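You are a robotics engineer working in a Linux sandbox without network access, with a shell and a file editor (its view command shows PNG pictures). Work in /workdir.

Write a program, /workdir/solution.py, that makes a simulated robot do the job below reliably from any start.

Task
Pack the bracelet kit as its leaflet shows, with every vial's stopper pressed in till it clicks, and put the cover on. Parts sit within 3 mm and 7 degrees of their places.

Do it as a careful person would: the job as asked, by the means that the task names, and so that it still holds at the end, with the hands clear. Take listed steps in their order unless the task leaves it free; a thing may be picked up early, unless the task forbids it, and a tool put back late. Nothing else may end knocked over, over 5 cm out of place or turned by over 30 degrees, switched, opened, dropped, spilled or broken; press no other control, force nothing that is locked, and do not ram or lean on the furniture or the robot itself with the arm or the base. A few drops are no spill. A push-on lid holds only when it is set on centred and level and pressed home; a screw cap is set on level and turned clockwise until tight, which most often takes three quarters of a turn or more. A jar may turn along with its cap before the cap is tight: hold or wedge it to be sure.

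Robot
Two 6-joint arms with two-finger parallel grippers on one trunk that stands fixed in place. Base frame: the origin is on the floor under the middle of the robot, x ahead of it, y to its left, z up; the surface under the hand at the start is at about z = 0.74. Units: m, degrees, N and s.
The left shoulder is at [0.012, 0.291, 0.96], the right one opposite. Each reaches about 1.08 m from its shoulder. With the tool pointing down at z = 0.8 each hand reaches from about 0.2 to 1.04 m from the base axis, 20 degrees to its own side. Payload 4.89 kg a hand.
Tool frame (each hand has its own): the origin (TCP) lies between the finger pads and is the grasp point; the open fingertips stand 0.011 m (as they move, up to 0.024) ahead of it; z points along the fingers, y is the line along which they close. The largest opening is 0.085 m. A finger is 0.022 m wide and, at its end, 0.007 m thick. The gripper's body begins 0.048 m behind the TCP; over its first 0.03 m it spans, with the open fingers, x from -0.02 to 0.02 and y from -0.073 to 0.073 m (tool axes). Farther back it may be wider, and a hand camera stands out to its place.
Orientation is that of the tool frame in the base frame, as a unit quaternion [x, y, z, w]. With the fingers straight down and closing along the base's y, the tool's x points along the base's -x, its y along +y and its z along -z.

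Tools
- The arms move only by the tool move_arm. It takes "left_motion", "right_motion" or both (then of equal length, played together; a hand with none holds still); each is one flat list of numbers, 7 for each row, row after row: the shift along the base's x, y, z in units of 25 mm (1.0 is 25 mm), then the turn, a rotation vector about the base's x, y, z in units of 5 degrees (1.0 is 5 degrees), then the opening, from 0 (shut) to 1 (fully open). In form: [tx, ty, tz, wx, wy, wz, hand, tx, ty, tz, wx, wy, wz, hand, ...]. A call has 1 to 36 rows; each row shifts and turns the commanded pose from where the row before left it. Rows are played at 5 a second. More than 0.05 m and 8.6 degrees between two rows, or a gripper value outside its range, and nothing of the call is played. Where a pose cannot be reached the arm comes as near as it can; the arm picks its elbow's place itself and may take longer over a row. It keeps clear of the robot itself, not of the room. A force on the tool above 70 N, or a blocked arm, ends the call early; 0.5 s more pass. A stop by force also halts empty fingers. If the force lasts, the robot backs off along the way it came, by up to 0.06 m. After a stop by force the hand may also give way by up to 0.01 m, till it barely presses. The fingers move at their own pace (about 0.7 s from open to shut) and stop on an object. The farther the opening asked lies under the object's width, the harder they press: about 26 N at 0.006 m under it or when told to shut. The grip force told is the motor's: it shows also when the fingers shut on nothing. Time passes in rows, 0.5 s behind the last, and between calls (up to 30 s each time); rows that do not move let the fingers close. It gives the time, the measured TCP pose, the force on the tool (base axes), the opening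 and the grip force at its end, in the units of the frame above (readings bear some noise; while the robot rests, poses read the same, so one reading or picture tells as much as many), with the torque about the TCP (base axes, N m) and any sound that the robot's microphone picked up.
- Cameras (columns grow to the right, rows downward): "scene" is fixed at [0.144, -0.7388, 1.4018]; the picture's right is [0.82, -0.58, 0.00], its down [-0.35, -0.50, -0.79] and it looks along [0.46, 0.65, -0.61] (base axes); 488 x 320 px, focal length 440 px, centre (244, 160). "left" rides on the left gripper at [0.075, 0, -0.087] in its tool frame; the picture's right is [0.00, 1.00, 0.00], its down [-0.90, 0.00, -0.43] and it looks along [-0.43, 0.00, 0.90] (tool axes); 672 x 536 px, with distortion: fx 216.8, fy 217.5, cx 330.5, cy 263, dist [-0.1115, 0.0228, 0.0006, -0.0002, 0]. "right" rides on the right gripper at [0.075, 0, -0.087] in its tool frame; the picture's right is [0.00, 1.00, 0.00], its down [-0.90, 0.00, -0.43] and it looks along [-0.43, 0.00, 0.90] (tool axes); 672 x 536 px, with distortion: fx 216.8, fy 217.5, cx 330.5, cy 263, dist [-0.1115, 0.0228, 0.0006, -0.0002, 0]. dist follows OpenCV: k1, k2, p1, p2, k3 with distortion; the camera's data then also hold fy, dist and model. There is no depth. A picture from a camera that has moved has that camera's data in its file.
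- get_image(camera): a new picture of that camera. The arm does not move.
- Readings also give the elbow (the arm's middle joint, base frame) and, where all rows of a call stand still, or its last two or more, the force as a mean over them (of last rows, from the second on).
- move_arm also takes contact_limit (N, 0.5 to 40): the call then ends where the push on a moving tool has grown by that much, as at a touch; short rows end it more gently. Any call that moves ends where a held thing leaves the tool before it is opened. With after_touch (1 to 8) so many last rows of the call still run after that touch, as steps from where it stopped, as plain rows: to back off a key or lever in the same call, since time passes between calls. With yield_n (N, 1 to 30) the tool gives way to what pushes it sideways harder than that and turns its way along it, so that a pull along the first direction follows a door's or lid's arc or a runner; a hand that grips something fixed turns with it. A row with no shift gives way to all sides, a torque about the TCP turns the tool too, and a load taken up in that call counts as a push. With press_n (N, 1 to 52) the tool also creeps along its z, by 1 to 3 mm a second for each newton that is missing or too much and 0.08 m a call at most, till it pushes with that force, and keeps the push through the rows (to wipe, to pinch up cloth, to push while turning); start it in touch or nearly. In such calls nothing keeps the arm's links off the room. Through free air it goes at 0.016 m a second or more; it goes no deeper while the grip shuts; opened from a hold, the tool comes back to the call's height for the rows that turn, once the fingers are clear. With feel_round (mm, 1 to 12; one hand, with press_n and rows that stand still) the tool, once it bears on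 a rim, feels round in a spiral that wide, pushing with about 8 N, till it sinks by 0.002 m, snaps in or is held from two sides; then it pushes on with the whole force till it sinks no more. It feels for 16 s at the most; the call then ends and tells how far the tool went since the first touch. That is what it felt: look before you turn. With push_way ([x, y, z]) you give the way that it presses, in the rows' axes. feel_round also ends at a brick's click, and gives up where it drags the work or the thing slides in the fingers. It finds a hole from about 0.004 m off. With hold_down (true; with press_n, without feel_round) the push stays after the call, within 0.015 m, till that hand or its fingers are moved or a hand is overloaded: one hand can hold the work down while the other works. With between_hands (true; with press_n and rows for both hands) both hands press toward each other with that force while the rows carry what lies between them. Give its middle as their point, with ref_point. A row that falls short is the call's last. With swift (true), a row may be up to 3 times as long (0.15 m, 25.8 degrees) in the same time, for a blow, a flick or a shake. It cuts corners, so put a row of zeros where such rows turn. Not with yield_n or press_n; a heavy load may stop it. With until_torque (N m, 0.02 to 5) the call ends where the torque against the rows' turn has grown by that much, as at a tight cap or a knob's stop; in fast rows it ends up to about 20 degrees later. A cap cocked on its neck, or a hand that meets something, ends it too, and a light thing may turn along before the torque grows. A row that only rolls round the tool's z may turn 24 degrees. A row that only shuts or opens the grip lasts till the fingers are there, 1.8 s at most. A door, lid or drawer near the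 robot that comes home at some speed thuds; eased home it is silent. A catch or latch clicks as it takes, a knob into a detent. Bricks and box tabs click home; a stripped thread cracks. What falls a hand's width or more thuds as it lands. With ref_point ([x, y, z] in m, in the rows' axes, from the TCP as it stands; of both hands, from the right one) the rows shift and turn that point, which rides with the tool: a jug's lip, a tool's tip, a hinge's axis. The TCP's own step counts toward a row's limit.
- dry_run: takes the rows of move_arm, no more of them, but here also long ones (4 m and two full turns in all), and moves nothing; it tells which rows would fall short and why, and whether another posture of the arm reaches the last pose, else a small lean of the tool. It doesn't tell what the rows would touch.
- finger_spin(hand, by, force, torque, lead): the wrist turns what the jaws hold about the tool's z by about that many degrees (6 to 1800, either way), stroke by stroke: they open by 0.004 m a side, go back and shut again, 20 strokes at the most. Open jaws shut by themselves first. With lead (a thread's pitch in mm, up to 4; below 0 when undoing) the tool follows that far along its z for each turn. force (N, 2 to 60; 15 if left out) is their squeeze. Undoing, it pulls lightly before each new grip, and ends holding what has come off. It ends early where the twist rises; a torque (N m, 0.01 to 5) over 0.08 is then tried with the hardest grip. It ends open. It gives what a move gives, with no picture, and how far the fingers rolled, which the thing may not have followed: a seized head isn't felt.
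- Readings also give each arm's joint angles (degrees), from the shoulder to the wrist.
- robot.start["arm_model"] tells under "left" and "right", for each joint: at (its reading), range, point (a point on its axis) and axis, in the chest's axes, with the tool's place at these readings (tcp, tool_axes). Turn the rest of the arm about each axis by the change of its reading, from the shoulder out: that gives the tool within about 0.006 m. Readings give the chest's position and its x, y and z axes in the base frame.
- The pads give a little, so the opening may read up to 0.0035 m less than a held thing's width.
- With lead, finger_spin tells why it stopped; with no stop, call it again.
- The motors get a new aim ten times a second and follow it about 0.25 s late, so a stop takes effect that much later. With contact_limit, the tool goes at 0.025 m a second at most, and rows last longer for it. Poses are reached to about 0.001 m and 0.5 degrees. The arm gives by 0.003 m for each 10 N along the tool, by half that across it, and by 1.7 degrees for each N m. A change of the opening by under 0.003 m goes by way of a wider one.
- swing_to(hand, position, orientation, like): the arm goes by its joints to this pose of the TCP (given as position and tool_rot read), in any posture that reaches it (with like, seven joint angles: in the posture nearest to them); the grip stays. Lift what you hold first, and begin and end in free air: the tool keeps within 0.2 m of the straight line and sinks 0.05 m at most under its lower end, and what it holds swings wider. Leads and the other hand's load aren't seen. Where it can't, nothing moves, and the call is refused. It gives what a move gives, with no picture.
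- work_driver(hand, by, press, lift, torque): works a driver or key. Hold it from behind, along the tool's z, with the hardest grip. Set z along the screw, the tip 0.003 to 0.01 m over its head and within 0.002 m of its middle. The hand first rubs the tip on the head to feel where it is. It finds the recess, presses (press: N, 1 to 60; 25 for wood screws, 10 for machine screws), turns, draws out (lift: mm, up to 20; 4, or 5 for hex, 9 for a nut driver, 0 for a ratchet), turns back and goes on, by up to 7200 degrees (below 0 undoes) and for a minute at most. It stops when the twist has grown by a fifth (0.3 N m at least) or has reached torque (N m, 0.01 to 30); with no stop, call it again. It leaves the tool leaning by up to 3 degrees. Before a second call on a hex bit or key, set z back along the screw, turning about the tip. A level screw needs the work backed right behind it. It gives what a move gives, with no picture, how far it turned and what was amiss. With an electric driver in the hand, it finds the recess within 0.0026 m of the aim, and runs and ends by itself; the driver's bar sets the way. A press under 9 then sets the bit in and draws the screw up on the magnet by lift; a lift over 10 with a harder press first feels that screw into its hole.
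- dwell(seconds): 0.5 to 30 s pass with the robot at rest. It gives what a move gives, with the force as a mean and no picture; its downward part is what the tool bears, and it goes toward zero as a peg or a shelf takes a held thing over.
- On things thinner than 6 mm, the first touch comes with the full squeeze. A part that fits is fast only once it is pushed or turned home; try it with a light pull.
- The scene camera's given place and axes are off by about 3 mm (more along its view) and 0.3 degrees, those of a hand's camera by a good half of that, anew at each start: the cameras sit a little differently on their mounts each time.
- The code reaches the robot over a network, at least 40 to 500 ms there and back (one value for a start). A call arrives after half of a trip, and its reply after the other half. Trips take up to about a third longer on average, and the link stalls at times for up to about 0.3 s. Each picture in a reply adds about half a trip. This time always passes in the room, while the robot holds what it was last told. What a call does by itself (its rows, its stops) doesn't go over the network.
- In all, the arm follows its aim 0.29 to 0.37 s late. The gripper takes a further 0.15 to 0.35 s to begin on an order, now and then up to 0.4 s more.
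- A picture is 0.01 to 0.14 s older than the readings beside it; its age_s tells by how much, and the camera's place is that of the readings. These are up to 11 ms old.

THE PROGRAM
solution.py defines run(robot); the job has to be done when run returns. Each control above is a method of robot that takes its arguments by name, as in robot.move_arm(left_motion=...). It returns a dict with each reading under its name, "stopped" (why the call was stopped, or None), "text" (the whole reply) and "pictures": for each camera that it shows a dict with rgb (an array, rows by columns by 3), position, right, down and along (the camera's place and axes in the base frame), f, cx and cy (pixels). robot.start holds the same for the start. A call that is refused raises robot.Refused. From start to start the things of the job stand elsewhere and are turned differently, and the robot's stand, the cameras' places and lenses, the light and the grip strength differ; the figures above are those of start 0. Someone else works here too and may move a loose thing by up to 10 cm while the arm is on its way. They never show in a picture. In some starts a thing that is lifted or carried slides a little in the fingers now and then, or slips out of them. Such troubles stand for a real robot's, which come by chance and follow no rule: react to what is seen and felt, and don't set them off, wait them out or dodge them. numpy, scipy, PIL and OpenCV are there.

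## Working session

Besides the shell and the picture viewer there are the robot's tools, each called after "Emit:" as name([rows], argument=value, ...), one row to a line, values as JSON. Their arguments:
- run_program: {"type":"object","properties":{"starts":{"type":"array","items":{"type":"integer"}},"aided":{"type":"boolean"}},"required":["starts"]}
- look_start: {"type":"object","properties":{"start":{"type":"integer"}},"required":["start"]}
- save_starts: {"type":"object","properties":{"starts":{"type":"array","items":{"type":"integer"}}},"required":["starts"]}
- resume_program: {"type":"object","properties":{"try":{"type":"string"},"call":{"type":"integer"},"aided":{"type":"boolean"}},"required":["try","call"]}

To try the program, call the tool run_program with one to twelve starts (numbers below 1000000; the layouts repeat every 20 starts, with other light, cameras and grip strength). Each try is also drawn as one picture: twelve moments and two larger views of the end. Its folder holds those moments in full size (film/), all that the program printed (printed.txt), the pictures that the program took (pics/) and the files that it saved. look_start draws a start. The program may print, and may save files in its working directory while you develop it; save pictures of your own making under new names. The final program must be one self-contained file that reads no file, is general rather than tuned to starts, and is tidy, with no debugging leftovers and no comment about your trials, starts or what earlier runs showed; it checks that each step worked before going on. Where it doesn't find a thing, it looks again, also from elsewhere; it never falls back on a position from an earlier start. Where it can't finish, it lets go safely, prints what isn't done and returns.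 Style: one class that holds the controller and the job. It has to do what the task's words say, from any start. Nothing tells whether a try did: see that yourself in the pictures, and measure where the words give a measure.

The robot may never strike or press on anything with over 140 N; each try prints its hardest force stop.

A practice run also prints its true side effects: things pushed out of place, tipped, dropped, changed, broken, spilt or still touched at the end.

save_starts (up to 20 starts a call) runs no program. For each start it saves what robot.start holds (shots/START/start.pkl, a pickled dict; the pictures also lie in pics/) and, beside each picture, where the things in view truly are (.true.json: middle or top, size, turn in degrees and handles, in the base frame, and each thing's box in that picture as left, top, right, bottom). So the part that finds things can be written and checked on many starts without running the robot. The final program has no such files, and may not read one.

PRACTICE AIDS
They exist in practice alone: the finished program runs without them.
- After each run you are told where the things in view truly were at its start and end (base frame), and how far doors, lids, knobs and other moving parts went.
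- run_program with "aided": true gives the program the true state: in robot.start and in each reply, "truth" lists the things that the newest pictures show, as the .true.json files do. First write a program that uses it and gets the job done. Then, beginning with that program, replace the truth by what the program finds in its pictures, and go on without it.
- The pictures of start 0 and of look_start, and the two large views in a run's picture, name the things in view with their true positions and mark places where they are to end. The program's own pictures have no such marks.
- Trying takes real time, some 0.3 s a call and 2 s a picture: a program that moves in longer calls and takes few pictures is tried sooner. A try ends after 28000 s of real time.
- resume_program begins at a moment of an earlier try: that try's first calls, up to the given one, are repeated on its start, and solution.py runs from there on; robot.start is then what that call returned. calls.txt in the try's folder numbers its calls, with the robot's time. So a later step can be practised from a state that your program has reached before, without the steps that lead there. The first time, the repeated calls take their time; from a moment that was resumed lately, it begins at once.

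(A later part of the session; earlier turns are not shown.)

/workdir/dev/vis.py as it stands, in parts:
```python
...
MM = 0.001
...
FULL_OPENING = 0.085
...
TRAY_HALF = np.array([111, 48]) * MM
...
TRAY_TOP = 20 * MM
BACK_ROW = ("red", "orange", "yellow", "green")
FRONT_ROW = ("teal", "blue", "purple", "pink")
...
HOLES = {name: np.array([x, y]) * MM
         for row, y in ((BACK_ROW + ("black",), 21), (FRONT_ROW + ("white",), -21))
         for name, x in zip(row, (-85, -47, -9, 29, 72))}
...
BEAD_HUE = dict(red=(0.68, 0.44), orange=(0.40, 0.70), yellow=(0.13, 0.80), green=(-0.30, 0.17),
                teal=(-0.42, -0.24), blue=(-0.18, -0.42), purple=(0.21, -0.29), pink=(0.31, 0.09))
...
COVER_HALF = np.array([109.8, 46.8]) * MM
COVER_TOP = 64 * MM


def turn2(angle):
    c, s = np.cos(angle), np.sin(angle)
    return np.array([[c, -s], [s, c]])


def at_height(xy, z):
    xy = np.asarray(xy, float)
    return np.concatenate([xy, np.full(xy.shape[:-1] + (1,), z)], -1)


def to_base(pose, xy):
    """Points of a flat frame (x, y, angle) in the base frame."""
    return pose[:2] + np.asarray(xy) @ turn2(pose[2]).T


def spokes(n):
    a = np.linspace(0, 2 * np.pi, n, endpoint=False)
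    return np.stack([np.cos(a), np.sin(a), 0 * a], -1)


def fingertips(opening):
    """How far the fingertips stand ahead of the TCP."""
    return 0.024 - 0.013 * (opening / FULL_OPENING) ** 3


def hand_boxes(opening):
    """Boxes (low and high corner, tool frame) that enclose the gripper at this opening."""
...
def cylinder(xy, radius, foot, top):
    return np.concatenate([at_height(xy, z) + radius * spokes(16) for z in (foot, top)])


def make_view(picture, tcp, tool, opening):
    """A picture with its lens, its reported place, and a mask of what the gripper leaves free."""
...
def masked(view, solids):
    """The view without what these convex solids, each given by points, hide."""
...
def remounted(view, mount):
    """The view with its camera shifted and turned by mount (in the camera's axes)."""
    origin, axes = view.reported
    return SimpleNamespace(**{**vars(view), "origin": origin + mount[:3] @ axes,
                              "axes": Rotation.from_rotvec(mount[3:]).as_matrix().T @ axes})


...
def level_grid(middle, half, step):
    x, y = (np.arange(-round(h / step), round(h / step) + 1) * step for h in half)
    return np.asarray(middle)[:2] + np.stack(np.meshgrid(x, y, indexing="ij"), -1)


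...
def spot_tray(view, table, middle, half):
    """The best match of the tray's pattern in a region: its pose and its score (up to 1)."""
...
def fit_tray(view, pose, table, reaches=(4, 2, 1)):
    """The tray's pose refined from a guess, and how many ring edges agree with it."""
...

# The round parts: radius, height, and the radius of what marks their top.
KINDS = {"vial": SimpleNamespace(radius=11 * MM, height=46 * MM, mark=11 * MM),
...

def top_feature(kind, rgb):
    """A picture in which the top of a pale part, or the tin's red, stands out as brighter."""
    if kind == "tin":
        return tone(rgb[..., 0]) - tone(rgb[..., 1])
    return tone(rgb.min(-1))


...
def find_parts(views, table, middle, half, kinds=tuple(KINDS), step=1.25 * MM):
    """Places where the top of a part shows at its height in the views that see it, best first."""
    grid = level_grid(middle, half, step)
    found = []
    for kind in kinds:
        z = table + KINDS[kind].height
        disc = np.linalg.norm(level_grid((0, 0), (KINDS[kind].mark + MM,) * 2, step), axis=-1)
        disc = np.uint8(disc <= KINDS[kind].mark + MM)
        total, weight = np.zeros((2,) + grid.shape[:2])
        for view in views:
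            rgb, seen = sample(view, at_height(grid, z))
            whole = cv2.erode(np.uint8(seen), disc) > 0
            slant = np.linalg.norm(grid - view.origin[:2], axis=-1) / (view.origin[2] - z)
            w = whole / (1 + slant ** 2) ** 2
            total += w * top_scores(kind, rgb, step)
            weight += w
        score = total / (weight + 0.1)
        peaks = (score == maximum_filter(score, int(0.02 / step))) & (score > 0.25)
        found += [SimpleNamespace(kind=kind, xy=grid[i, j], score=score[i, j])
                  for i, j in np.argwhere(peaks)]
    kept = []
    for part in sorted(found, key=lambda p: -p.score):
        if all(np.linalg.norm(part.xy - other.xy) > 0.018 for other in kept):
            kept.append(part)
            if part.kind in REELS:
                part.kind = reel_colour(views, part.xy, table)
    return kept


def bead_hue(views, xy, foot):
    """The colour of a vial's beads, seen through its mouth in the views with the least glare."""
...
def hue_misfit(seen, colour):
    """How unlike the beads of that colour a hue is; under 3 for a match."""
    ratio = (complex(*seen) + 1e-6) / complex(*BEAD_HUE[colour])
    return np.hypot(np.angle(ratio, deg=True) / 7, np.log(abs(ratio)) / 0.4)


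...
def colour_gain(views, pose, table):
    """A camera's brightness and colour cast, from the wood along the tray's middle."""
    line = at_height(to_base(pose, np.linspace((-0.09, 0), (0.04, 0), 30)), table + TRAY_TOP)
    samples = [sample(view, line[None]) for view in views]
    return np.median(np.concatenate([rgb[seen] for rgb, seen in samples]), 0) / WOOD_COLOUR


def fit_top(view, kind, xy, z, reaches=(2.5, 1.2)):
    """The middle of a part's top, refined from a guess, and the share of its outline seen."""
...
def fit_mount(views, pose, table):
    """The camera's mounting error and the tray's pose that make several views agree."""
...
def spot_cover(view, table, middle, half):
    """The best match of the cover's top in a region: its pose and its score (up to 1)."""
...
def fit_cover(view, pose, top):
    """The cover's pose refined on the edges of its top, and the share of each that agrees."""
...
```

```bash
cd /workdir/dev && cat > ctl.py <<'E'


def pose_at(xy, z, yaw, pitch=0.0):
    """A pose of the TCP: its place, its heading, and how far the fingers lean toward that."""
    return np.array([xy[0], xy[1], z, yaw, pitch])


def heading(yaw):
    return np.array([np.cos(yaw), np.sin(yaw)])


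def orientation(pose):
    return Rotation.from_euler("yz", [np.pi - pose[4], pose[3]])


def pose_of(position, tool):
    _, across, along = tool.as_matrix().T
    yaw = np.arctan2(-across[0], across[1])
    return np.r_[position, yaw, np.arctan2(along[:2] @ heading(yaw), -along[2])]


def outline_posts(pose, half, top):
    """A rectangle as a set of upright posts (x, y, radius, top)."""
    xy = to_base(pose, level_grid((0, 0), half - 5 * MM, 4 * MM).reshape(-1, 2))
    return np.c_[xy, np.full((len(xy), 2), (5 * MM, top))]


def clearance(pose, opening, posts):
    """The least gap between the upright hand at this pose and the posts."""
    local = (posts[:, :2] - pose[:2]) @ turn2(pose[3]) * (-1, 1)
    gap = 1.0
    for low, high in (*hand_boxes(opening), CAMERA_BOX):
        tall = posts[:, 3] > pose[2] - high[2] - 2 * MM
        outside = np.maximum(np.maximum(low[:2] - local, local - high[:2]), 0)
        gap = np.min((np.linalg.norm(outside, axis=1) - posts[:, 2])[tall], initial=gap)
    return gap


class KitPacker:
    """Drives the two arms and packs the kit, one part at a time."""

    def __init__(self, robot):
        self.robot = robot
        self.reading = robot.start
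        self.arms = {hand: SimpleNamespace(aim=self.position(hand), turn=self.tool(hand), rests=1,
                                           opening=FULL_OPENING, mount=np.zeros(6), gain=np.ones(3))
                     for hand in HANDS}
        self.at_work = set(HANDS)
        self.tray = self.cover = None
        self.loose = []
        self.packed = {hole: [] for hole in HOLES}
        self.heard = ""

    # Moving and sensing

    def position(self, hand):
        return np.array(self.reading[f"{hand}_position"])

    def tool(self, hand):
        return Rotation.from_quat(self.reading[f"{hand}_tool_rot"])

    def width(self, hand):
        return self.reading[f"{hand}_gripper_width"]

    def aimed(self, hand):
        return pose_of(self.arms[hand].aim, self.arms[hand].turn)

    def play(self, hand, stops, opening=None, step=0.04, rest=1, **limits):
        """Plays straight lines through the stops; returns why it was stopped, if it was."""
        arm = self.arms[hand]
        last, path = self.aimed(hand), []
        if opening is not None:
            arm.opening = opening
            path.append(None)
        for stop in stops:
            way = stop - last
            rows = np.ceil(max(1, np.linalg.norm(way[:3]) / step, np.degrees(np.hypot(*way[3:])) / 7))
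            path += [*np.linspace(last, stop, int(rows) + 1)[1:], None]
            last = stop
        path += [None] * rest
        for first in range(0, len(path), 36):
            rows = []
            for pose in path[first:first + 36]:
                shift, turn = np.zeros((2, 3))
                if pose is not None:
                    shift = np.round(pose[:3] - arm.aim, 4)
                    turn = (orientation(pose) * arm.turn.inv()).as_rotvec(degrees=True)
                    arm.aim, arm.turn = arm.aim + shift, orientation(pose)
                rows += [*(shift / 0.025), *(turn / 5), arm.opening / FULL_OPENING]
            self.reading = self.robot.move_arm(**{f"{hand}_motion": [float(x) for x in rows]}, **limits)
            self.heard += "".join(line for line in self.reading["text"].splitlines()
                                  if line.startswith("heard"))
            if self.reading["stopped"]:
                return self.reading["stopped"]
        return None

    def track(self, hand, afresh=False):
        """Rows are relative to the commanded pose: keeps it known by averaging resting readings."""
        arm = self.arms[hand]
        shift = self.position(hand) - arm.aim
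        turn = (self.tool(hand) * arm.turn.inv()).as_rotvec()
        astray = np.linalg.norm(shift) > 1.6 * MM or np.linalg.norm(turn) > np.radians(0.8)
        arm.rests = 1 if afresh or astray else min(arm.rests + 1, 6)
        arm.aim = arm.aim + shift / arm.rests
        arm.turn = Rotation.from_rotvec(turn / arm.rests) * arm.turn
        return not astray

    def go(self, hand, *stops, opening=None):
        """Moves through free air; True if the hand arrived."""
        for _ in range(3):
            if self.play(hand, stops, opening):
                self.track(hand, afresh=True)
                return False
            if self.track(hand):
                return True
            stops, opening = stops[-1:], None
        return False

    def lower(self, hand, z, force=5):
        """Goes straight down to z, or until the tool meets something; True if it got there."""
        pose = self.aimed(hand)
        pose[2] = z
        if self.play(hand, [pose], step=4 * MM, rest=0, contact_limit=force):
            self.arms[hand].aim[2] = self.position(hand)[2]
        return self.position(hand)[2] < z + 1.5 * MM

    def above(self, hand, z=TRAVEL):
        """The pose straight over the hand, at z or higher."""
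        pose = self.aimed(hand)
        pose[2] = max(pose[2], z)
        return pose

    def travel(self, hand, pose, opening=None):
        """Rises, crosses over everything on the table, and comes down to the pose."""
        for other in self.at_work - {hand}:
            self.park(other)
        self.at_work.add(hand)
        start, end = self.above(hand), pose.copy()
        end[2] = max(end[2], TRAVEL)
        stops = [start] * bool(start[2] > self.arms[hand].aim[2] + 2 * MM) + [end]
        return self.go(hand, *stops, *[pose] * bool(pose[2] < end[2]), opening=opening)

    def park(self, hand):
        self.go(hand, self.above(hand, 0.96), pose_at(PARK[hand], 1.05, 0))
        self.at_work.discard(hand)

    def look(self, hand, picture=None):
        picture = picture or self.robot.get_image(camera=hand)["pictures"][hand]
        view = make_view(picture, self.position(hand), self.tool(hand), self.width(hand))
        view.gain = self.arms[hand].gain
        return remounted(view, self.arms[hand].mount)

    def look_from(self, hand, xy, z, yaw=0.0, opening=None):
        """A view with the camera over xy and the TCP at height z."""
        self.travel(hand, pose_at(xy + CAMERA_BEHIND * heading(yaw), z, yaw), opening)
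        return self.look(hand)

    # What stands where

    def hole(self, name):
        return to_base(self.tray, HOLES[name])

    def stack_top(self, name):
        """The height at which the next part comes to rest in this hole."""
        return TABLE + HOLE_FLOOR + sum(KINDS[k].height - KINDS[k].plug for k in self.packed[name])

    def packed_posts(self, but=None):
        return [(*self.hole(name), KINDS[kinds[0]].radius, self.stack_top(name))
                for name, kinds in self.packed.items() if kinds and name != but]

    def posts(self, but=None):
        """Everything that the hand must keep clear of, but for one loose part or one hole."""
        posts = [(*p.xy, KINDS[p.kind].radius, TABLE + KINDS[p.kind].height)
                 for p in self.loose if p is not but]
        posts += self.packed_posts(but) + [*outline_posts(self.tray, TRAY_HALF, TABLE + TRAY_TOP)]
        if self.cover is not None:
            posts += [*outline_posts(self.cover, COVER_HALF, TABLE + COVER_TOP),
                      (*self.cover[:2], KNOB_RADIUS, TABLE + KNOB_TOP)]
        return np.array(posts)

    def best_yaw(self, xy, z, opening, posts, liked=0.0):
        """The heading that leaves the hand the most room there, and that room."""
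        posts = posts[np.linalg.norm(posts[:, :2] - xy, axis=1) < 0.15].reshape(-1, 4)
        options = [(yaw, clearance(pose_at(xy, z, yaw), opening, posts))
                   for yaw in np.radians(np.arange(-100, 101, 5))]
        return max(options, key=lambda o: min(o[1], 8 * MM) - 0.4 * MM * abs(o[0] - liked))

    def hand_for(self, xy):
        return "left" if xy[1] > 0 else "right"

    def find_tray(self):
        """Finds the tray in the first pictures, or else from other places over the table."""
        views = [self.look(hand, self.robot.start["pictures"][hand]) for hand in HANDS]
        places = [(x, y) for y in (0.1, -0.1) for x in (0.5, 0.38, 0.62)]
        while True:
            pose, score = max((spot_tray(v, TABLE, *WORK_AREA) for v in views), key=lambda s: s[1])
            if score > 0.45:
                self.tray = pose
                return
            if not places:
                raise RuntimeError("the tray was not found")
            place = np.array(places.pop(0))
            views = [self.look_from(self.hand_for(place), place, 1.0)]

    def refit_tray(self, view):
        """Brings the tray's pose up to date from this view; True if the tray was seen well."""
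        known = self.tray
        for guess in range(2):
            if guess:
                self.tray = spot_tray(view, TABLE, known[:2], (0.12, 0.12))[0]
                if self.tray is None:
                    break
            for reaches in ((3, 2), (1.5, 1)):
                solids = [cylinder((x, y), radius, TABLE + TRAY_TOP, top)
                          for x, y, radius, top in self.packed_posts()]
                self.tray, edges = fit_tray(masked(view, solids), self.tray, TABLE, reaches)
            if edges >= 110:
                return True
        self.tray = known
        return False

    def calibrate(self, hand):
        """Measures how this hand's camera sits, from four views of the tray; returns them."""
        arm = self.arms[hand]
        for _ in range(3):
            arm.mount, views = np.zeros(6), []
            for yaw, offset in ((80, (-0.03, 0)), (0, (-0.025, 0.05)), (0, (-0.025, -0.05)), (-80, (-0.03, 0))):
                yaw = np.radians(yaw)
                views.append(self.look_from(hand, self.tray[:2] + turn2(yaw) @ offset, TRAVEL, yaw))
                if len(views) == 1:
                    self.refit_tray(views[0])
            pose, mount, misfit = fit_mount(views, self.tray, TABLE)
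            views = [remounted(view, mount) for view in views]
            fits = [fit_tray(view, pose, TABLE, (1,)) for view in views]
            if misfit < 0.3 and all(n > 150 and np.linalg.norm(p[:2] - pose[:2]) < 0.6 * MM for p, n in fits):
                self.tray, arm.mount, arm.gain = pose, mount, colour_gain(views, pose, TABLE)
                return
        raise RuntimeError(f"the {hand} camera could not be measured against the tray")

    def survey(self, attempt=0):
        """Looks over the whole work area and lists the loose parts and the cover anew."""
        views = []
        shift = np.array([0.05, 0.04]) * [(0, 0), (1, 1), (-1, -1), (1, -1), (-1, 1)][attempt % 5]
        for hand in sorted(HANDS, key=lambda h: h not in self.at_work):
            side = 1 if hand == "left" else -1
            for x, y in ((-0.095, 0.08), (-0.095, 0.26), (0.075, 0.26), (0.075, 0.08)):
                xy = np.array([self.tray[0] + x, self.tray[1] + side * y]) + shift
                views.append(self.look_from(hand, xy, 0.96, opening=FULL_OPENING))
        self.refit_tray(views[4])
        self.note_cover([views[3], views[7]], self.tray[:2], (0.3, 0.4))
        self.loose = self.spot_parts(views, self.tray[:2], (0.32, 0.46), 0.4)
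        vials = [part for part in self.loose if part.kind == "vial"]
        colours = [colour for colour in BEAD_HUE if not self.packed[colour]]
        misfits = np.array([[hue_misfit(bead_hue(views, v.xy, TABLE), c) for c in colours] for v in vials])
        for i, j in zip(*linear_sum_assignment(np.minimum(misfits.reshape(len(vials), len(colours)), 3))):
            if misfits[i, j] < min(2.5, misfits[i].min() + 0.5):
                vials[i].colour = colours[j]

    def spot_parts(self, views, middle, half, least):
        """The parts that stand on the table in a region, best first."""
        solids = [cylinder((x, y), radius, TABLE + TRAY_TOP, top) for x, y, radius, top in self.packed_posts()]
        return [part for part in find_parts([masked(view, solids) for view in views], TABLE, middle, half)
                if part.score > least and not covers(self.tray, TRAY_HALF, part.xy)
                and not (self.cover is not None and covers(self.cover, COVER_HALF, part.xy))]

    def note_cover(self, views, middle, half):
        spots = [(view, *spot_cover(view, TABLE, middle, half)) for view in views]
        for view, pose, score in sorted(spots, key=lambda s: -s[2]):
            if score > 0.55:
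                pose, shares = fit_cover(view, pose, TABLE + COVER_TOP)
                if shares.mean() > 0.55:
                    self.cover = pose
                    return True
        return False

    # Picking and placing

    def pick(self, part):
        """Takes a standing part; returns how it sits in which hand, or None."""
        kind, hand = KINDS[part.kind], self.hand_for(part.xy)
        top, opening = TABLE + kind.height, 2 * kind.radius + 12 * MM
        z = top - kind.grip + fingertips(2 * kind.radius)
        yaw, _ = self.best_yaw(part.xy, z, opening, self.posts(part))
        view = self.look_from(hand, part.xy - 0.05 * heading(yaw), TRAVEL, yaw, opening)
        if not self.recognise(view, part):
            return None
        yaw, room = self.best_yaw(part.xy, z, opening, self.posts(part), yaw)
        if room < 3 * MM:
            opening -= 6 * MM
            yaw, room = self.best_yaw(part.xy, z, opening, self.posts(part), yaw)
        self.go(hand, pose_at(part.xy, TRAVEL, yaw), pose_at(part.xy, z + kind.grip + 0.03, yaw),
                opening=opening)
        if not self.lower(hand, z):
            return None
        xy, share, _ = fit_top(self.look(hand), part.kind, part.xy, top)
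        offset = (xy - self.position(hand)[:2]) @ turn2(yaw)
        if share < 0.3 or np.abs(offset).max() > 3 * MM:
            return None
        held = SimpleNamespace(hand=hand, kind=part.kind, ahead=offset[0],
                               below=self.position(hand)[2] - TABLE)
        self.play(hand, [], opening=0.0)
        if not self.holds(held):
            self.play(hand, [], opening=opening)
            return None
        self.loose.remove(part)
        return held

    def recognise(self, view, part):
        """Checks that the part is still there and notes what stands round it now."""
        self.note_cover([view], part.xy, (0.17, 0.17))
        xy, share, _ = fit_top(view, part.kind, part.xy, TABLE + KINDS[part.kind].height, (4, 2.5, 1.2))
        if share < 0.45:
            return False
        part.xy = xy
        for seen in self.spot_parts([view], part.xy, (0.09, 0.09), 0.5):
            if all(np.linalg.norm(seen.xy - known.xy) > 0.02 for known in self.loose):
                self.loose.append(seen)
        return True

    def holds(self, held):
        return abs(self.width(held.hand) - 2 * KINDS[held.kind].radius) < 2.5 * MM

    def place(self, held, name):
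        """Brings a held part to its hole and seats it; True if it is home and let go."""
        hand, kind = held.hand, KINDS[held.kind]
        opening = 2 * kind.radius + 5 * MM
        seat = self.stack_top(name) - kind.plug + held.below
        entry = max(self.stack_top(name), TABLE + TRAY_TOP) + held.below
        yaw, _ = self.best_yaw(self.hole(name), seat, opening, self.posts(name), self.aimed(hand)[3])
        lookout = (self.hole(name) + self.tray[:2]) / 2
        for _ in range(3):
            view = self.look_from(hand, lookout, TRAVEL, yaw)
            if not self.holds(held):
                return False
            at = self.position(hand)
            if not self.refit_tray(masked(view, [cylinder(at[:2], kind.radius, at[2] - held.below,
                                                          at[2] - held.below + kind.height)])):
                continue
            xy = self.target(view, name) - held.ahead * heading(yaw)
            self.go(hand, pose_at(xy, TRAVEL, yaw), pose_at(xy, entry + 0.012, yaw))
            if self.holds(held) and self.insert(held, entry, seat):
                self.play(hand, [], opening=opening)
                self.packed[name].append(held.kind)
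                view = self.look_from(hand, lookout, TRAVEL, yaw)
                return self.sits(view, name)
        raise RuntimeError(f"the {held.kind} would not go in")

    def target(self, view, name):
        """The middle of an empty hole, or of the top of what stands in it."""
        xy = self.hole(name)
        if self.packed[name]:
            seen, share, _ = fit_top(view, self.packed[name][-1], xy, self.stack_top(name))
            if share > 0.5 and np.linalg.norm(seen - xy) < 1.5 * MM:
                return seen
        return xy

    def insert(self, held, entry, seat):
        hand, self.heard = held.hand, ""

        def home():
            if held.kind == "stopper":
                return "snap" in self.heard
            return self.position(hand)[2] < seat + 2 * MM

        self.lower(hand, seat - 1.5 * MM, force=6)
        if not home() and held.kind != "tin":
            self.play(hand, [], rest=10, press_n=10, feel_round=3)
            self.track(hand, afresh=True)
        return home()

    def sits(self, view, name):
        """Whether the last part put in this hole shows there, at its height."""
        self.refit_tray(view)
        xy, share, _ = fit_top(view, self.packed[name][-1], self.hole(name), self.stack_top(name))
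        return share > 0.4 and np.linalg.norm(xy - self.hole(name)) < 2.5 * MM

    def pack(self, kind, name):
        """Finds a part of this kind (for a vial, of the hole's colour) and puts it in its place."""
        for attempt in range(6):
            parts = [p for p in self.loose if p.kind == kind and (kind != "vial" or p.colour == name)]
            held = self.pick(parts[0]) if parts else None
            if held:
                if self.place(held, name):
                    return
                raise RuntimeError(f"the {kind} for the {name} hole is not in its place")
            self.survey(attempt)
        raise RuntimeError(f"no {kind} for the {name} hole was found")

    # The cover

    def cover_yaw(self, pose):
        """The heading that puts the camera over a long side of the tray or the cover."""
        return pose[2] % np.pi - np.pi / 2

    def pick_cover(self):
        hand, top = self.hand_for(self.cover[:2]), TABLE + COVER_TOP
        opening = 2 * KNOB_RADIUS + 16 * MM
        view = self.look_from(hand, self.cover[:2], 0.93, self.cover_yaw(self.cover), opening)
        if not self.note_cover([view], self.cover[:2], (0.12, 0.12)):
            return None
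        yaw, z = self.cover_yaw(self.cover), top + 4 * MM + fingertips(0)
        self.go(hand, pose_at(self.cover[:2], 0.93, yaw), pose_at(self.cover[:2], z + 0.04, yaw))
        if not self.lower(hand, z):
            return None
        pose, shares = fit_cover(self.look(hand), self.cover, top)
        if shares.mean() < 0.5 or np.linalg.norm(pose[:2] - self.position(hand)[:2]) > 3 * MM:
            return None
        self.play(hand, [], opening=0.0)
        if abs(self.width(hand) - 2 * KNOB_RADIUS) > 2.5 * MM:
            self.play(hand, [], opening=opening)
            return None
        return SimpleNamespace(hand=hand, below=self.position(hand)[2] - TABLE)

    def place_cover(self, held):
        hand, yaw = held.hand, self.cover_yaw(self.tray)
        carry = TABLE + KNOB_TOP + held.below + 0.005
        self.go(hand, self.above(hand, carry))
        view = self.look_from(hand, self.tray[:2] + 0.025 * heading(yaw), carry, yaw)
        at = pose_of(self.position(hand), self.tool(hand))
        pose, shares = fit_cover(view, np.r_[at[:2], at[3] + np.pi / 2], at[2] - held.below + COVER_TOP)
        if not self.refit_tray(view):
            raise RuntimeError("the tray was not seen")
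        offset = (pose[:2] - at[:2]) @ turn2(at[3])
        yaw = self.cover_yaw(self.tray) - (pose[2] - np.pi / 2 - at[3])
        xy = self.tray[:2] - turn2(yaw) @ offset
        seat = TABLE + HOLE_FLOOR + held.below
        self.go(hand, pose_at(xy, carry, yaw), pose_at(xy, seat + 0.065, yaw))
        self.lower(hand, seat - 1.5 * MM, force=5)
        home = self.position(hand)[2] < seat + 2 * MM
        self.play(hand, [], opening=2 * KNOB_RADIUS + 16 * MM)
        view = self.look_from(hand, self.tray[:2], 0.93, yaw)
        pose, shares = fit_cover(view, self.tray, TABLE + HOLE_FLOOR + COVER_TOP)
        return home and shares.mean() > 0.7 and np.linalg.norm(pose[:2] - self.tray[:2]) < 3 * MM

    def close_kit(self):
        for attempt in range(5):
            held = self.pick_cover() if self.cover is not None else None
            if held:
                if self.place_cover(held):
                    return
                raise RuntimeError("the cover is not home")
            self.survey(attempt)
        raise RuntimeError("the cover was not found")

    # The job

    def run(self):
        try:
            self.find_tray()
            for hand in HANDS:
                self.calibrate(hand)
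            self.survey()
            for kind, name in STEPS:
                self.pack(kind, name)
            self.close_kit()
            print("The kit is packed and covered.")
        except RuntimeError as trouble:
            print(f"Not done: {trouble}.")
        for hand in list(self.at_work):
            self.park(hand)


def run(robot):
    KitPacker(robot).run()
E
python3 - <<'E'
s=open('vis.py').read()
a=s.index('# The round parts'); b=s.index('def top_feature')
s=s[:a]+s[b:]
s=s.replace('COVER_TOP = 64 * MM\n','''COVER_TOP = 64 * MM
KNOB_RADIUS, KNOB_TOP = 11 * MM, 86 * MM
HOLE_FLOOR = 5 * MM
TABLE = 0.74
TRAVEL = 0.90
HANDS = ("left", "right")
PARK = {"left": (0.42, 0.62), "right": (0.42, -0.62)}
WORK_AREA = ((0.55, 0.0), (0.25, 0.35))
CAMERA_BEHIND = 0.075
CAMERA_BOX = np.array([(0.03, -0.045, -0.11), (0.11, 0.045, -0.06)])

# The round parts: radius, height, the radius of what marks their top, how much of them sinks
# into the part below, and how far down from the top the fingers take them.
KINDS = {kind: SimpleNamespace(**dict(zip(("radius", "height", "mark", "plug", "grip"), np.multiply(mm, MM))))
         for kind, mm in dict(vial=(11, 46, 11, 0, 16), stopper=(11, 17, 11, 7, 8), white=(16, 30, 16, 0, 11),
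                              black=(16, 30, 16, 0, 11), tin=(15, 17, 12, 0, 11)).items()}

# The leaflet's steps before the cover: which kind of part goes to which hole.
STEPS = ([(kind, colour) for kind in ("vial", "stopper") for colour in BACK_ROW + FRONT_ROW]
         + [("white", "white"), ("black", "black"), ("tin", "black")])
''')
s=s.replace("SimpleNamespace(kind=kind, xy=grid[i, j], score=score[i, j])","SimpleNamespace(kind=kind, colour=None, xy=grid[i, j], score=score[i, j])")
s=s.replace('def spokes','''def covers(pose, half, xy):
    return (np.abs((xy - pose[:2]) @ turn2(pose[2])) < half).all()


def spokes''')
open('vis.py','w').write(s)
E
cat > log.py <<'E'


# ---- dev logging (not part of the final file) ----
import pickle, time, traceback
np.set_printoptions(precision=2, suppress=True, linewidth=200)
_L = open('log.txt', 'w'); _P = []
def _log(*a): print(*a, file=_L, flush=True)
def _f(x):
    if isinstance(x, np.ndarray) and x.size < 12: return str((x * 1000).round(1))
    if isinstance(x, (tuple, list)) and len(x) < 8: return '(' + ','.join(_f(y) for y in x) + ')'
    if isinstance(x, SimpleNamespace): return 'view' if hasattr(x, 'rgb') else '{' + ' '.join(f'{k}={_f(v)}' for k, v in vars(x).items()) + '}'
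    if isinstance(x, (float, np.floating)): return '%.4f' % x
    return str(x)[:60].replace('\n', ' ')
def _wrapf(name):
    g = globals()[name]
    def w(*a, **k):
        r = g(*a, **k); _log('      ', name, _f(a[1:]), '->', _f(r)); return r
    globals()[name] = w
for _n in ('fit_top', 'fit_cover', 'fit_tray', 'spot_tray', 'fit_mount'): _wrapf(_n)
class Dev(KitPacker):
    calls = 0
    def __init__(s, robot):
        class R:
            Refused = robot.Refused; start = robot.start
            def __getattr__(_, n):
                def f(**k):
                    r = getattr(robot, n)(**k); s.calls += 1; return r
                return f
        super().__init__(R())
    def play(s, hand, stops, opening=None, **k):
        r = super().play(hand, stops, opening, **k); R = s.reading
        extra = [l[:170] for l in R['text'].split('\n') if not l.startswith(('left', 'right', 'chest', 't:'))]
        _log('    #%d t%.0f' % (s.calls, R['t']), hand, _f(s.position(hand)), 'err', _f(s.position(hand) - s.arms[hand].aim), 'rot', np.degrees((s.tool(hand) * s.arms[hand].turn.inv()).as_rotvec()), 'yaw %.0f' % np.degrees(s.aimed(hand)[3]), 'F', R[hand + '_force'], 'M', R[hand + '_moment'], 'w', s.width(hand), k or '', extra or '')
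        if r and 'changed by as much' not in r: print('STOP #%d' % s.calls, r[:150])
        return r
    def look(s, hand, picture=None):
        v = super().look(hand, picture); who = [f.name for f in traceback.extract_stack()[:-1] if f.name not in ('w', 'look_from', '<listcomp>')][-1]
        _P.append(dict(call=s.calls if picture is None else 0, hand=hand, who=who, mount=s.arms[hand].mount, gain=s.arms[hand].gain, tray=s.tray, packed={k: list(x) for k, x in s.packed.items()}, state={k: x for k, x in s.reading.items() if k not in ('pictures', 'text', 'arm_model')}))
        _log('    pic #%d' % s.calls, hand, who); pickle.dump(_P, open('looks.pkl', 'wb')); return v
    def survey(s, *a):
        super().survey(*a); _log('  loose', [(p.kind, p.colour, _f(p.xy), round(float(p.score), 2)) for p in s.loose], _f(s.cover)); print('survey #%d' % s.calls, len(s.loose))
def _wrapm(name):
    g = getattr(Dev, name)
    def w(s, *a, **k):
        _log('  >', name, _f(a), '#%d' % s.calls); r = g(s, *a, **k); _log('  <', name, _f(r))
        if name in ('pick', 'place', 'insert', 'pick_cover', 'place_cover', 'sits', 'refit_tray') and not r: print('FAIL #%d' % s.calls, name, _f(a))
        return r
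    setattr(Dev, name, w)
for _n in ('pack', 'pick', 'place', 'insert', 'sits', 'refit_tray', 'pick_cover', 'place_cover', 'calibrate'): _wrapm(_n)
def run(robot):
    d = Dev(robot); t0 = time.process_time(); d.run(); print('calls', d.calls, 'pics', len(_P), 't', d.reading['t'], 'cpu %.0f' % (time.process_time() - t0))
E
cat > mk.sh <<'E'
#!/bin/bash
cd /workdir; cat dev/vis.py dev/ctl.py dev/log.py "$@" > solution.py; python3 -m py_compile solution.py
E
chmod +x mk.sh; ./mk.sh; cd /workdir; python3 - <<'E'
import sys; sys.path.insert(0,'/tmp'); exec(open('dev/vis.py').read()+open('dev/ctl.py').read())
p=pose_at((0.5,0.1),0.9,0.7,0.3); print(pose_of(p[:3],orientation(p)), orientation(pose_at((0,0),0,0)).as_quat(), orientation(pose_at((0,0),0,0,0.3)).as_matrix()[:,2])
print(outline_posts(np.zeros(3),TRAY_HALF,0.76).max(0))
E
```

```text
[0.5 0.1 0.9 0.7 0.3] [0.000000e+00 1.000000e+00 0.000000e+00 6.123234e-17] [ 0.29552021  0.         -0.95533649]
[0.104 0.044 0.005 0.76 ]
```

```bash
cd /workdir/dev && python3 - <<'E'
s=open('ctl.py').read()
s=s.replace('''    xy = to_base(pose, level_grid((0, 0), half - 5 * MM, 4 * MM).reshape(-1, 2))
    return np.c_[xy, np.full((len(xy), 2), (5 * MM, top))]''','''    tips = half * np.array([(1, 1), (1, -1), (-1, -1), (-1, 1)])
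    xy = to_base(pose, np.linspace(tips, np.roll(tips, 1, 0), 40, endpoint=False).reshape(-1, 2))
    return np.c_[xy, np.full((len(xy), 2), (MM, top))]''').replace("A rectangle as a set of","A rectangle's outline as a row of")
open('ctl.py','w').write(s)
E
cat > leaf.py <<'E'
_c = Dev.calibrate
def _cal(s, hand):
    _c(s, hand)
    if hand == 'right':
        s.travel(hand, pose_at(s.tray[:2] + (0.08, 0), 0.93, 0, 0.6)); v = s.look(hand); cv2.imwrite('leaflet.png', v.rgb[:, :, ::-1]); s.go(hand, pose_at(s.tray[:2], 0.95, 0))
Dev.calibrate = _cal
E
./mk.sh dev/leaf.py
```

```text
(no output)
```

Emit:
run_program(starts=[0,1])

```text
start 0: the program ran to its end; ended at 733 s after 393 calls; force stops 0; side effects: none; picture: runs/009_start0/film.png
truly, at the start (base frame, m): kit tray middle [0.523, -0.07, 0.75], turned -89.0 degrees; red bead vial middle [0.369, -0.052, 0.763], turned -140.0 degrees; orange bead vial middle [0.552, 0.197, 0.763], turned -167.0 degrees; yellow bead vial middle [0.376, -0.179, 0.763], turned -153.0 degrees; green bead vial middle [0.604, 0.082, 0.763], turned 67.0 degrees; teal bead vial middle [0.596, 0.148, 0.763], turned -73.0 degrees; blue bead vial middle [0.584, -0.315, 0.763], turned -36.0 degrees; purple bead vial middle [0.438, -0.075, 0.763], turned -121.0 degrees; pink bead vial middle [0.506, -0.275, 0.763], turned 16.0 degrees; black elastic reel middle [0.7, -0.25, 0.755], turned 8.0 degrees; white elastic reel middle [0.404, 0.212, 0.755], turned 29.0 degrees; clasp tin middle [0.668, 0.198, 0.748], turned 27.0 degrees; kit cover middle [0.691, -0.081, 0.783], turned -88.0 degrees; vial stopper middle [0.532, 0.139, 0.748], turned -62.0 degrees; vial stopper middle [0.433, 0.019, 0.748], turned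 -146.0 degrees; vial stopper middle [0.37, 0.099, 0.748], turned 121.0 degrees
truly, at the end (base frame, m): kit tray middle [0.521, -0.063, 0.75], turned -89.0 degrees; red bead vial middle [0.542, 0.023, 0.768], turned -142.0 degrees; orange bead vial middle [0.542, -0.015, 0.768], turned -113.0 degrees; yellow bead vial middle [0.542, -0.053, 0.768], turned -101.0 degrees; green bead vial middle [0.543, -0.092, 0.768], turned 122.0 degrees; teal bead vial middle [0.498, 0.021, 0.768], turned -74.0 degrees; blue bead vial middle [0.499, -0.016, 0.768], turned 13.0 degrees; purple bead vial middle [0.5, -0.054, 0.768], turned -71.0 degrees; pink bead vial middle [0.501, -0.092, 0.768], turned 65.0 degrees; black elastic reel middle [0.544, -0.134, 0.76], turned -2.0 degrees; white elastic reel middle [0.502, -0.135, 0.76], turned 85.0 degrees; clasp tin middle [0.668, 0.198, 0.748], turned 27.0 degrees; kit cover middle [0.691, -0.081, 0.783], turned -88.0 degrees; vial stopper middle [0.542, -0.015, 0.793], turned -7.0 degrees; vial stopper middle [0.543, -0.092, 0.793], turned 159.0 degrees; vial stopper middle [0.542, -0.053, 0.793], turned -163.0 degrees
[ WARN:0@34.477] global loadsave.cpp:1063 imwrite_ Unsupported depth image for selected encoder is fallbacked to CV_8U.
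survey #52 19
STOP #69 stopped in row 10 (right hand): it sank and bears again, or is held from two sides; the commanded pose is now the measured one
STOP #103 stopped in row 10 (right hand): it sank and bears again, or is held from two sides; the commanded pose is now the measured one
STOP #152 stopped in row 10 (right hand): it sank and bears again, or is held from two sides; the commanded pose is now the measured one
STOP #186 stopped in row 10 (right hand): it sank and bears again, or is held from two sides; the commanded pose is now the measured one
STOP #222 stopped in row 6 (left hand): it sank and bears again, or is held from two sides; the commanded pose is now the measured one
STOP #287 stopped in row 10 (right hand): it sank and bears again, or is held from two sides; the commanded pose is now the measured one
FAIL #310 pick ({kind=stopper colour=None xy=[ 638.6 -293.2] score=0.7286})
survey #335 4
FAIL #391 sits (view,black)
FAIL #391 place ({hand=right kind=black ahead=0.0006 below=0.0409},black)
Not done: the black for the black hole is not in its place.
calls 393 pics 101 t 732.7 cpu 21

start 1: the program ran to its end; ended at 1085 s after 516 calls; force stops 0; side effects: none; picture: runs/009_start1/film.png
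truly, at the start (base frame, m): kit tray middle [0.697, 0.117, 0.75], turned -90.0 degrees; red bead vial middle [0.674, -0.141, 0.763], turned 86.0 degrees; orange bead vial middle [0.807, 0.234, 0.763], turned 0.0 degrees; yellow bead vial middle [0.814, -0.07, 0.763], turned -160.0 degrees; green bead vial middle [0.587, 0.214, 0.763], turned -21.0 degrees; teal bead vial middle [0.58, 0.325, 0.763], turned -67.0 degrees; blue bead vial middle [0.786, -0.135, 0.763], turned 163.0 degrees; purple bead vial middle [0.657, 0.315, 0.763], turned -169.0 degrees; pink bead vial middle [0.545, -0.172, 0.763], turned -38.0 degrees; black elastic reel middle [0.607, -0.03, 0.755], turned -71.0 degrees; white elastic reel middle [0.756, 0.28, 0.755], turned 108.0 degrees; clasp tin middle [0.785, 0.344, 0.748], turned -126.0 degrees; kit cover middle [0.81, 0.09, 0.783], turned -90.0 degrees; vial stopper middle [0.51, 0.115, 0.748], turned -29.0 degrees; vial stopper middle [0.523, 0.249, 0.748], turned 120.0 degrees; vial stopper middle [0.836, 0.324, 0.748], turned 77.0 degrees
truly, at the end (base frame, m): kit tray middle [0.697, 0.115, 0.75], turned -90.0 degrees; kit cover middle [0.697, 0.115, 0.787], turned -90.0 degrees; round red stone middle [0.675, 0.538, 0.746], turned -90.0 degrees; dark stopper stand middle [0.7, -0.508, 0.766], turned -90.0 degrees; round blue stone middle [0.675, 0.482, 0.746], turned -90.0 degrees; stopper knob middle [0.597, -0.361, 0.757], turned 90.0 degrees; square orange stone middle [0.74, 0.538, 0.746], turned -125.0 degrees
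[ WARN:0@35.822] global loadsave.cpp:1063 imwrite_ Unsupported depth image for selected encoder is fallbacked to CV_8U.
survey #56 19
STOP #73 stopped in row 10 (right hand): it sank and bears again, or is held from two sides; the commanded pose is now the measured one
FAIL #88 pick ({kind=vial colour=orange xy=[806.8 234.2] score=0.7738})
survey #114 18
STOP #201 stopped in row 10 (right hand): it sank and bears again, or is held from two sides; the commanded pose is now the measured one
STOP #238 stopped in row 10 (right hand): it sank and bears again, or is held from two sides; the commanded pose is now the measured one
FAIL #285 pick ({kind=stopper colour=None xy=[554.5 129.8] score=0.7575})
survey #313 9
FAIL #452 pick ({kind=tin colour=None xy=[785.4 344.8] score=0.7111})
survey #477 1
FAIL #515 place_cover ({hand=left below=0.0915})
Not done: the cover is not home.
calls 516 pics 127 t 1085.1 cpu 33
```

View /workdir/runs/009_start1/film.png

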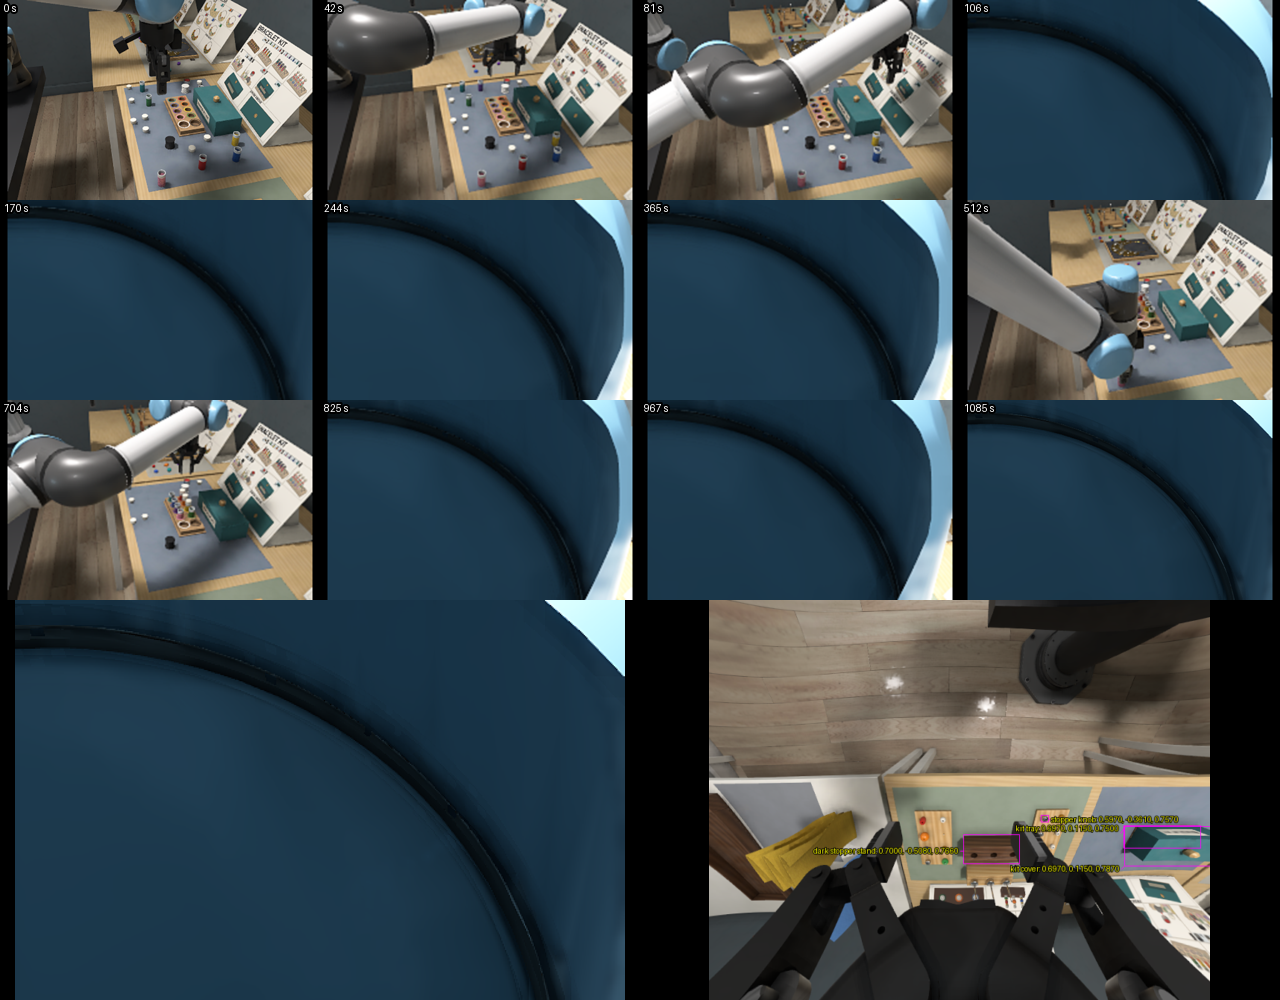

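```bash
cd /workdir
tail -32 runs/009_start1/log.txt | cut -c1-260; echo ......; tail -22 runs/009_start0/log.txt | cut -c1-260
```

```text
    #496 t1048 left [885.4  60.2 927.5] err [-9.7 -2.  -2.5] rot [-0.23 -0.11 -3.23] yaw -0 F [0.0, 0.3, 0.8] M [-0.03, 0.01, 0.0] w 0.038  
    #497 t1049 left [886.4  60.6 928.1] err [-8.7 -1.6 -1.9] rot [-0.34 -0.23 -2.09] yaw -0 F [-0.3, 0.0, 0.7] M [0.01, 0.01, 0.01] w 0.038  
    #498 t1050 left [887.5  61.5 928.2] err [-7.6 -0.7 -1.8] rot [-0.34 -0.34 -1.63] yaw -0 F [0.6, 0.9, 0.0] M [0.01, 0.01, 0.01] w 0.038  
    pic #499 left pick_cover
       fit_cover ([ 820.1   62.4 1535.9],0.8040) -> ([ 820.    62.4 1567.8],[1000. 1000. 1000. 1000.])
    #500 t1053 left [820.3  63.2 873.5] err [0.3 0.8 1.5] rot [ 0.23 -0.23 -0.17] yaw -0 F [-0.4, -0.5, 0.1] M [-0.01, 0.0, 0.01] w 0.038  
    #501 t1054 left [819.   62.5 871.3] err [-1.   0.1 -0.7] rot [ 0.23 -0.23 -0.17] yaw -0 F [-0.4, 0.4, -0.3] M [0.0, -0.02, -0.02] w 0.038  
    #502 t1058 left [817.9  62.2 831.3] err [-1.6 -0.3 -0.7] rot [-0.34  0.   -0.09] yaw -0 F [-0.1, 0.2, -0.3] M [0.02, -0.02, -0.01] w 0.038 {'step': 0.004, 'rest': 0, 'contact_limit': 5} 
    pic #503 left pick_cover
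       fit_cover ([ 820.    62.4 1567.8],0.8040) -> ([ 820.    62.4 1568.7],[950. 900. 900. 225.])
    #504 t1060 left [817.9  62.2 831.5] err [-1.6 -0.3 -0.5] rot [-0.23  0.   -0.09] yaw -0 F [0.3, 0.0, 1.1] M [0.15, 0.02, 0.03] w 0.022  
  < pick_cover {hand=left below=0.0915}
  > place_cover ({hand=left below=0.0915}) #504
    #505 t1062 left [817.9  61.8 921.9] err [-1.6 -0.7 -0.6] rot [-0.34  0.   -0.09] yaw -0 F [0.9, 0.1, -2.1] M [-0.02, 0.03, 0.02] w 0.022  
    #506 t1063 left [819.5  62.6 922.6] err [0.  0.1 0.1] rot [ 0.23 -0.12 -0.09] yaw -0 F [0.6, 0.5, -0.8] M [-0.03, 0.02, -0.03] w 0.022  
    #507 t1065 left [798.3 118.2 922.8] err [1.3 1.1 0.2] rot [0.23 0.23 0.32] yaw 1 F [0.3, 0.0, -0.8] M [0.0, 0.04, 0.0] w 0.022  
    #508 t1066 left [796.8 116.4 922.7] err [-0.2 -0.7  0.2] rot [ 0.12 -0.23 -0.25] yaw 1 F [-0.5, -0.3, -0.5] M [0.02, 0.01, 0.01] w 0.022  
    pic #509 left place_cover
       fit_cover ([ 796.8  116.4 1576.8],0.8952) -> ([ 798.6  117.7 1583.2],[1000.  975.  975.  125.])
  > refit_tray (view) #509
       fit_tray ([  697.    116.  -1560.4],0.7400,(3,2)) -> ([  697.1   115.7 -1561. ],142)
       fit_tray ([  697.1   115.7 -1561. ],0.7400,(1.5000,1)) -> ([  697.1   115.7 -1561. ],158)
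  < refit_tray True
    #510 t1070 left [693.  113.9 900.7] err [-2.3 -0.5 -0.8] rot [0.11 0.   0.15] yaw 0 F [-0.2, -0.2, -0.6] M [0.0, 0.03, -0.02] w 0.022  
    #511 t1071 left [696.2 114.5 901.8] err [0.9 0.1 0.3] rot [-0.34  0.23 -0.31] yaw 0 F [0.2, 0.2, -0.9] M [0.01, -0.01, 0.0] w 0.022  
    #512 t1075 left [697.5 114.6 850.3] err [ 1.8  0.1 15.3] rot [-0.34 -0.   -0.04] yaw 0 F [0.8, 0.5, 0.1] M [0.0, 0.01, -0.03] w 0.022 {'step': 0.004, 'rest': 0, 'contact_limit': 5} ["stopped in row 16 (left hand): the force on the tool changed by as much a
    #513 t1077 left [697.2 114.2 850.1] err [ 1.5 -0.3 -0.2] rot [-0.34 -0.   -0.04] yaw 0 F [-0.2, -0.9, 0.1] M [-0.06, 0.02, -0.01] w 0.0384  
    #514 t1079 left [771.1 115.9 931.2] err [-0.9 -0.   1.2] rot [-0.34  0.11 -0.19] yaw 0 F [-0.5, 0.3, 0.0] M [-0.01, 0.02, -0.04] w 0.0384  
    pic #515 left place_cover
       fit_cover ([  697.1   115.7 -1561. ],0.8090) -> ([  697.2   116.  -1566.9],[1000.  550.  975. 1000.])
  < place_cover False
    #516 t1085 left [ 421.   619.4 1050.7] err [ 1.  -0.6  0.7] rot [0.   0.11 0.  ] yaw -0 F [-0.1, -0.2, -0.6] M [0.01, 0.01, 0.02] w 0.0384  
......
       fit_tray ([  520.2   -63.  -1555.3],0.7400,(3,2)) -> ([  519.9   -62.5 -1558.5],149)
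       fit_tray ([  519.9   -62.5 -1558.5],0.7400,(1.5000,1)) -> ([  520.    -62.5 -1558.7],169)
  < refit_tray True
    #385 t718 right [ 539.7 -135.1  812.2] err [-1.7 -1.3 -0.7] rot [-0.23 -0.28  0.12] yaw -40 F [0.4, 0.0, -0.5] M [0.0, 0.02, -0.02] w 0.0315  
    #386 t720 right [ 541.1 -133.6  813.4] err [-0.3  0.2  0.5] rot [0.12 0.32 0.12] yaw -40 F [-0.1, -1.5, 0.0] M [0.0, 0.03, -0.03] w 0.0315  
  > insert ({hand=right kind=black ahead=0.0006 below=0.0409},0.8009,0.7859) #386
    #387 t722 right [ 542.3 -132.7  786.1] err [1.  1.  1.7] rot [-0.03  0.09  0.06] yaw -40 F [0.1, -0.4, 1.6] M [-0.02, 0.01, 0.02] w 0.0315 {'step': 0.004, 'rest': 0, 'contact_limit': 6} ["stopped in row 9 (right hand): the force on the tool changed by as m
  < insert True
    #388 t724 right [ 542.3 -132.7  786. ] err [ 1.   1.  -0.1] rot [-0.03  0.09  0.06] yaw -40 F [-0.7, 0.3, -0.2] M [0.03, 0.03, 0.01] w 0.0376  
    #389 t726 right [ 589.6 -147.   901.3] err [0.9 0.  1.3] rot [0.08 0.22 0.12] yaw -40 F [-0.1, -0.6, 0.4] M [0.02, 0.04, -0.01] w 0.0376  
    #390 t727 right [ 588.7 -146.2  899.2] err [ 0.   0.8 -0.8] rot [-0.23 -0.28  0.12] yaw -40 F [-0.5, 0.2, 0.4] M [-0.01, 0.01, -0.02] w 0.0376  
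    pic #391 right place
  > sits (view,black) #391
  > refit_tray (view) #391
       fit_tray ([  520.    -62.5 -1558.7],0.7400,(3,2)) -> ([  520.    -62.6 -1557.8],138)
       fit_tray ([  520.    -62.6 -1557.8],0.7400,(1.5000,1)) -> ([  520.    -62.6 -1557.8],162)
  < refit_tray True
       fit_top (black,[ 541.9 -134.3],0.7750) -> ([ 541.5 -134.6],0.3958,0.0163)
  < sits False
  < place False
    #392 t731 right [ 418.  -618.8 1049. ] err [-2.   1.2 -1. ] rot [ 0.11 -0.23 -0.11] yaw -0 F [1.2, -0.3, -0.1] M [0.01, 0.01, -0.03] w 0.0376  
    #393 t733 right [ 420.5 -620.6 1049.9] err [ 0.5 -0.6 -0.1] rot [-0.34  0.23 -0.11] yaw -0 F [0.7, -0.5, 1.0] M [0.0, -0.04, 0.02] w 0.0376  
```

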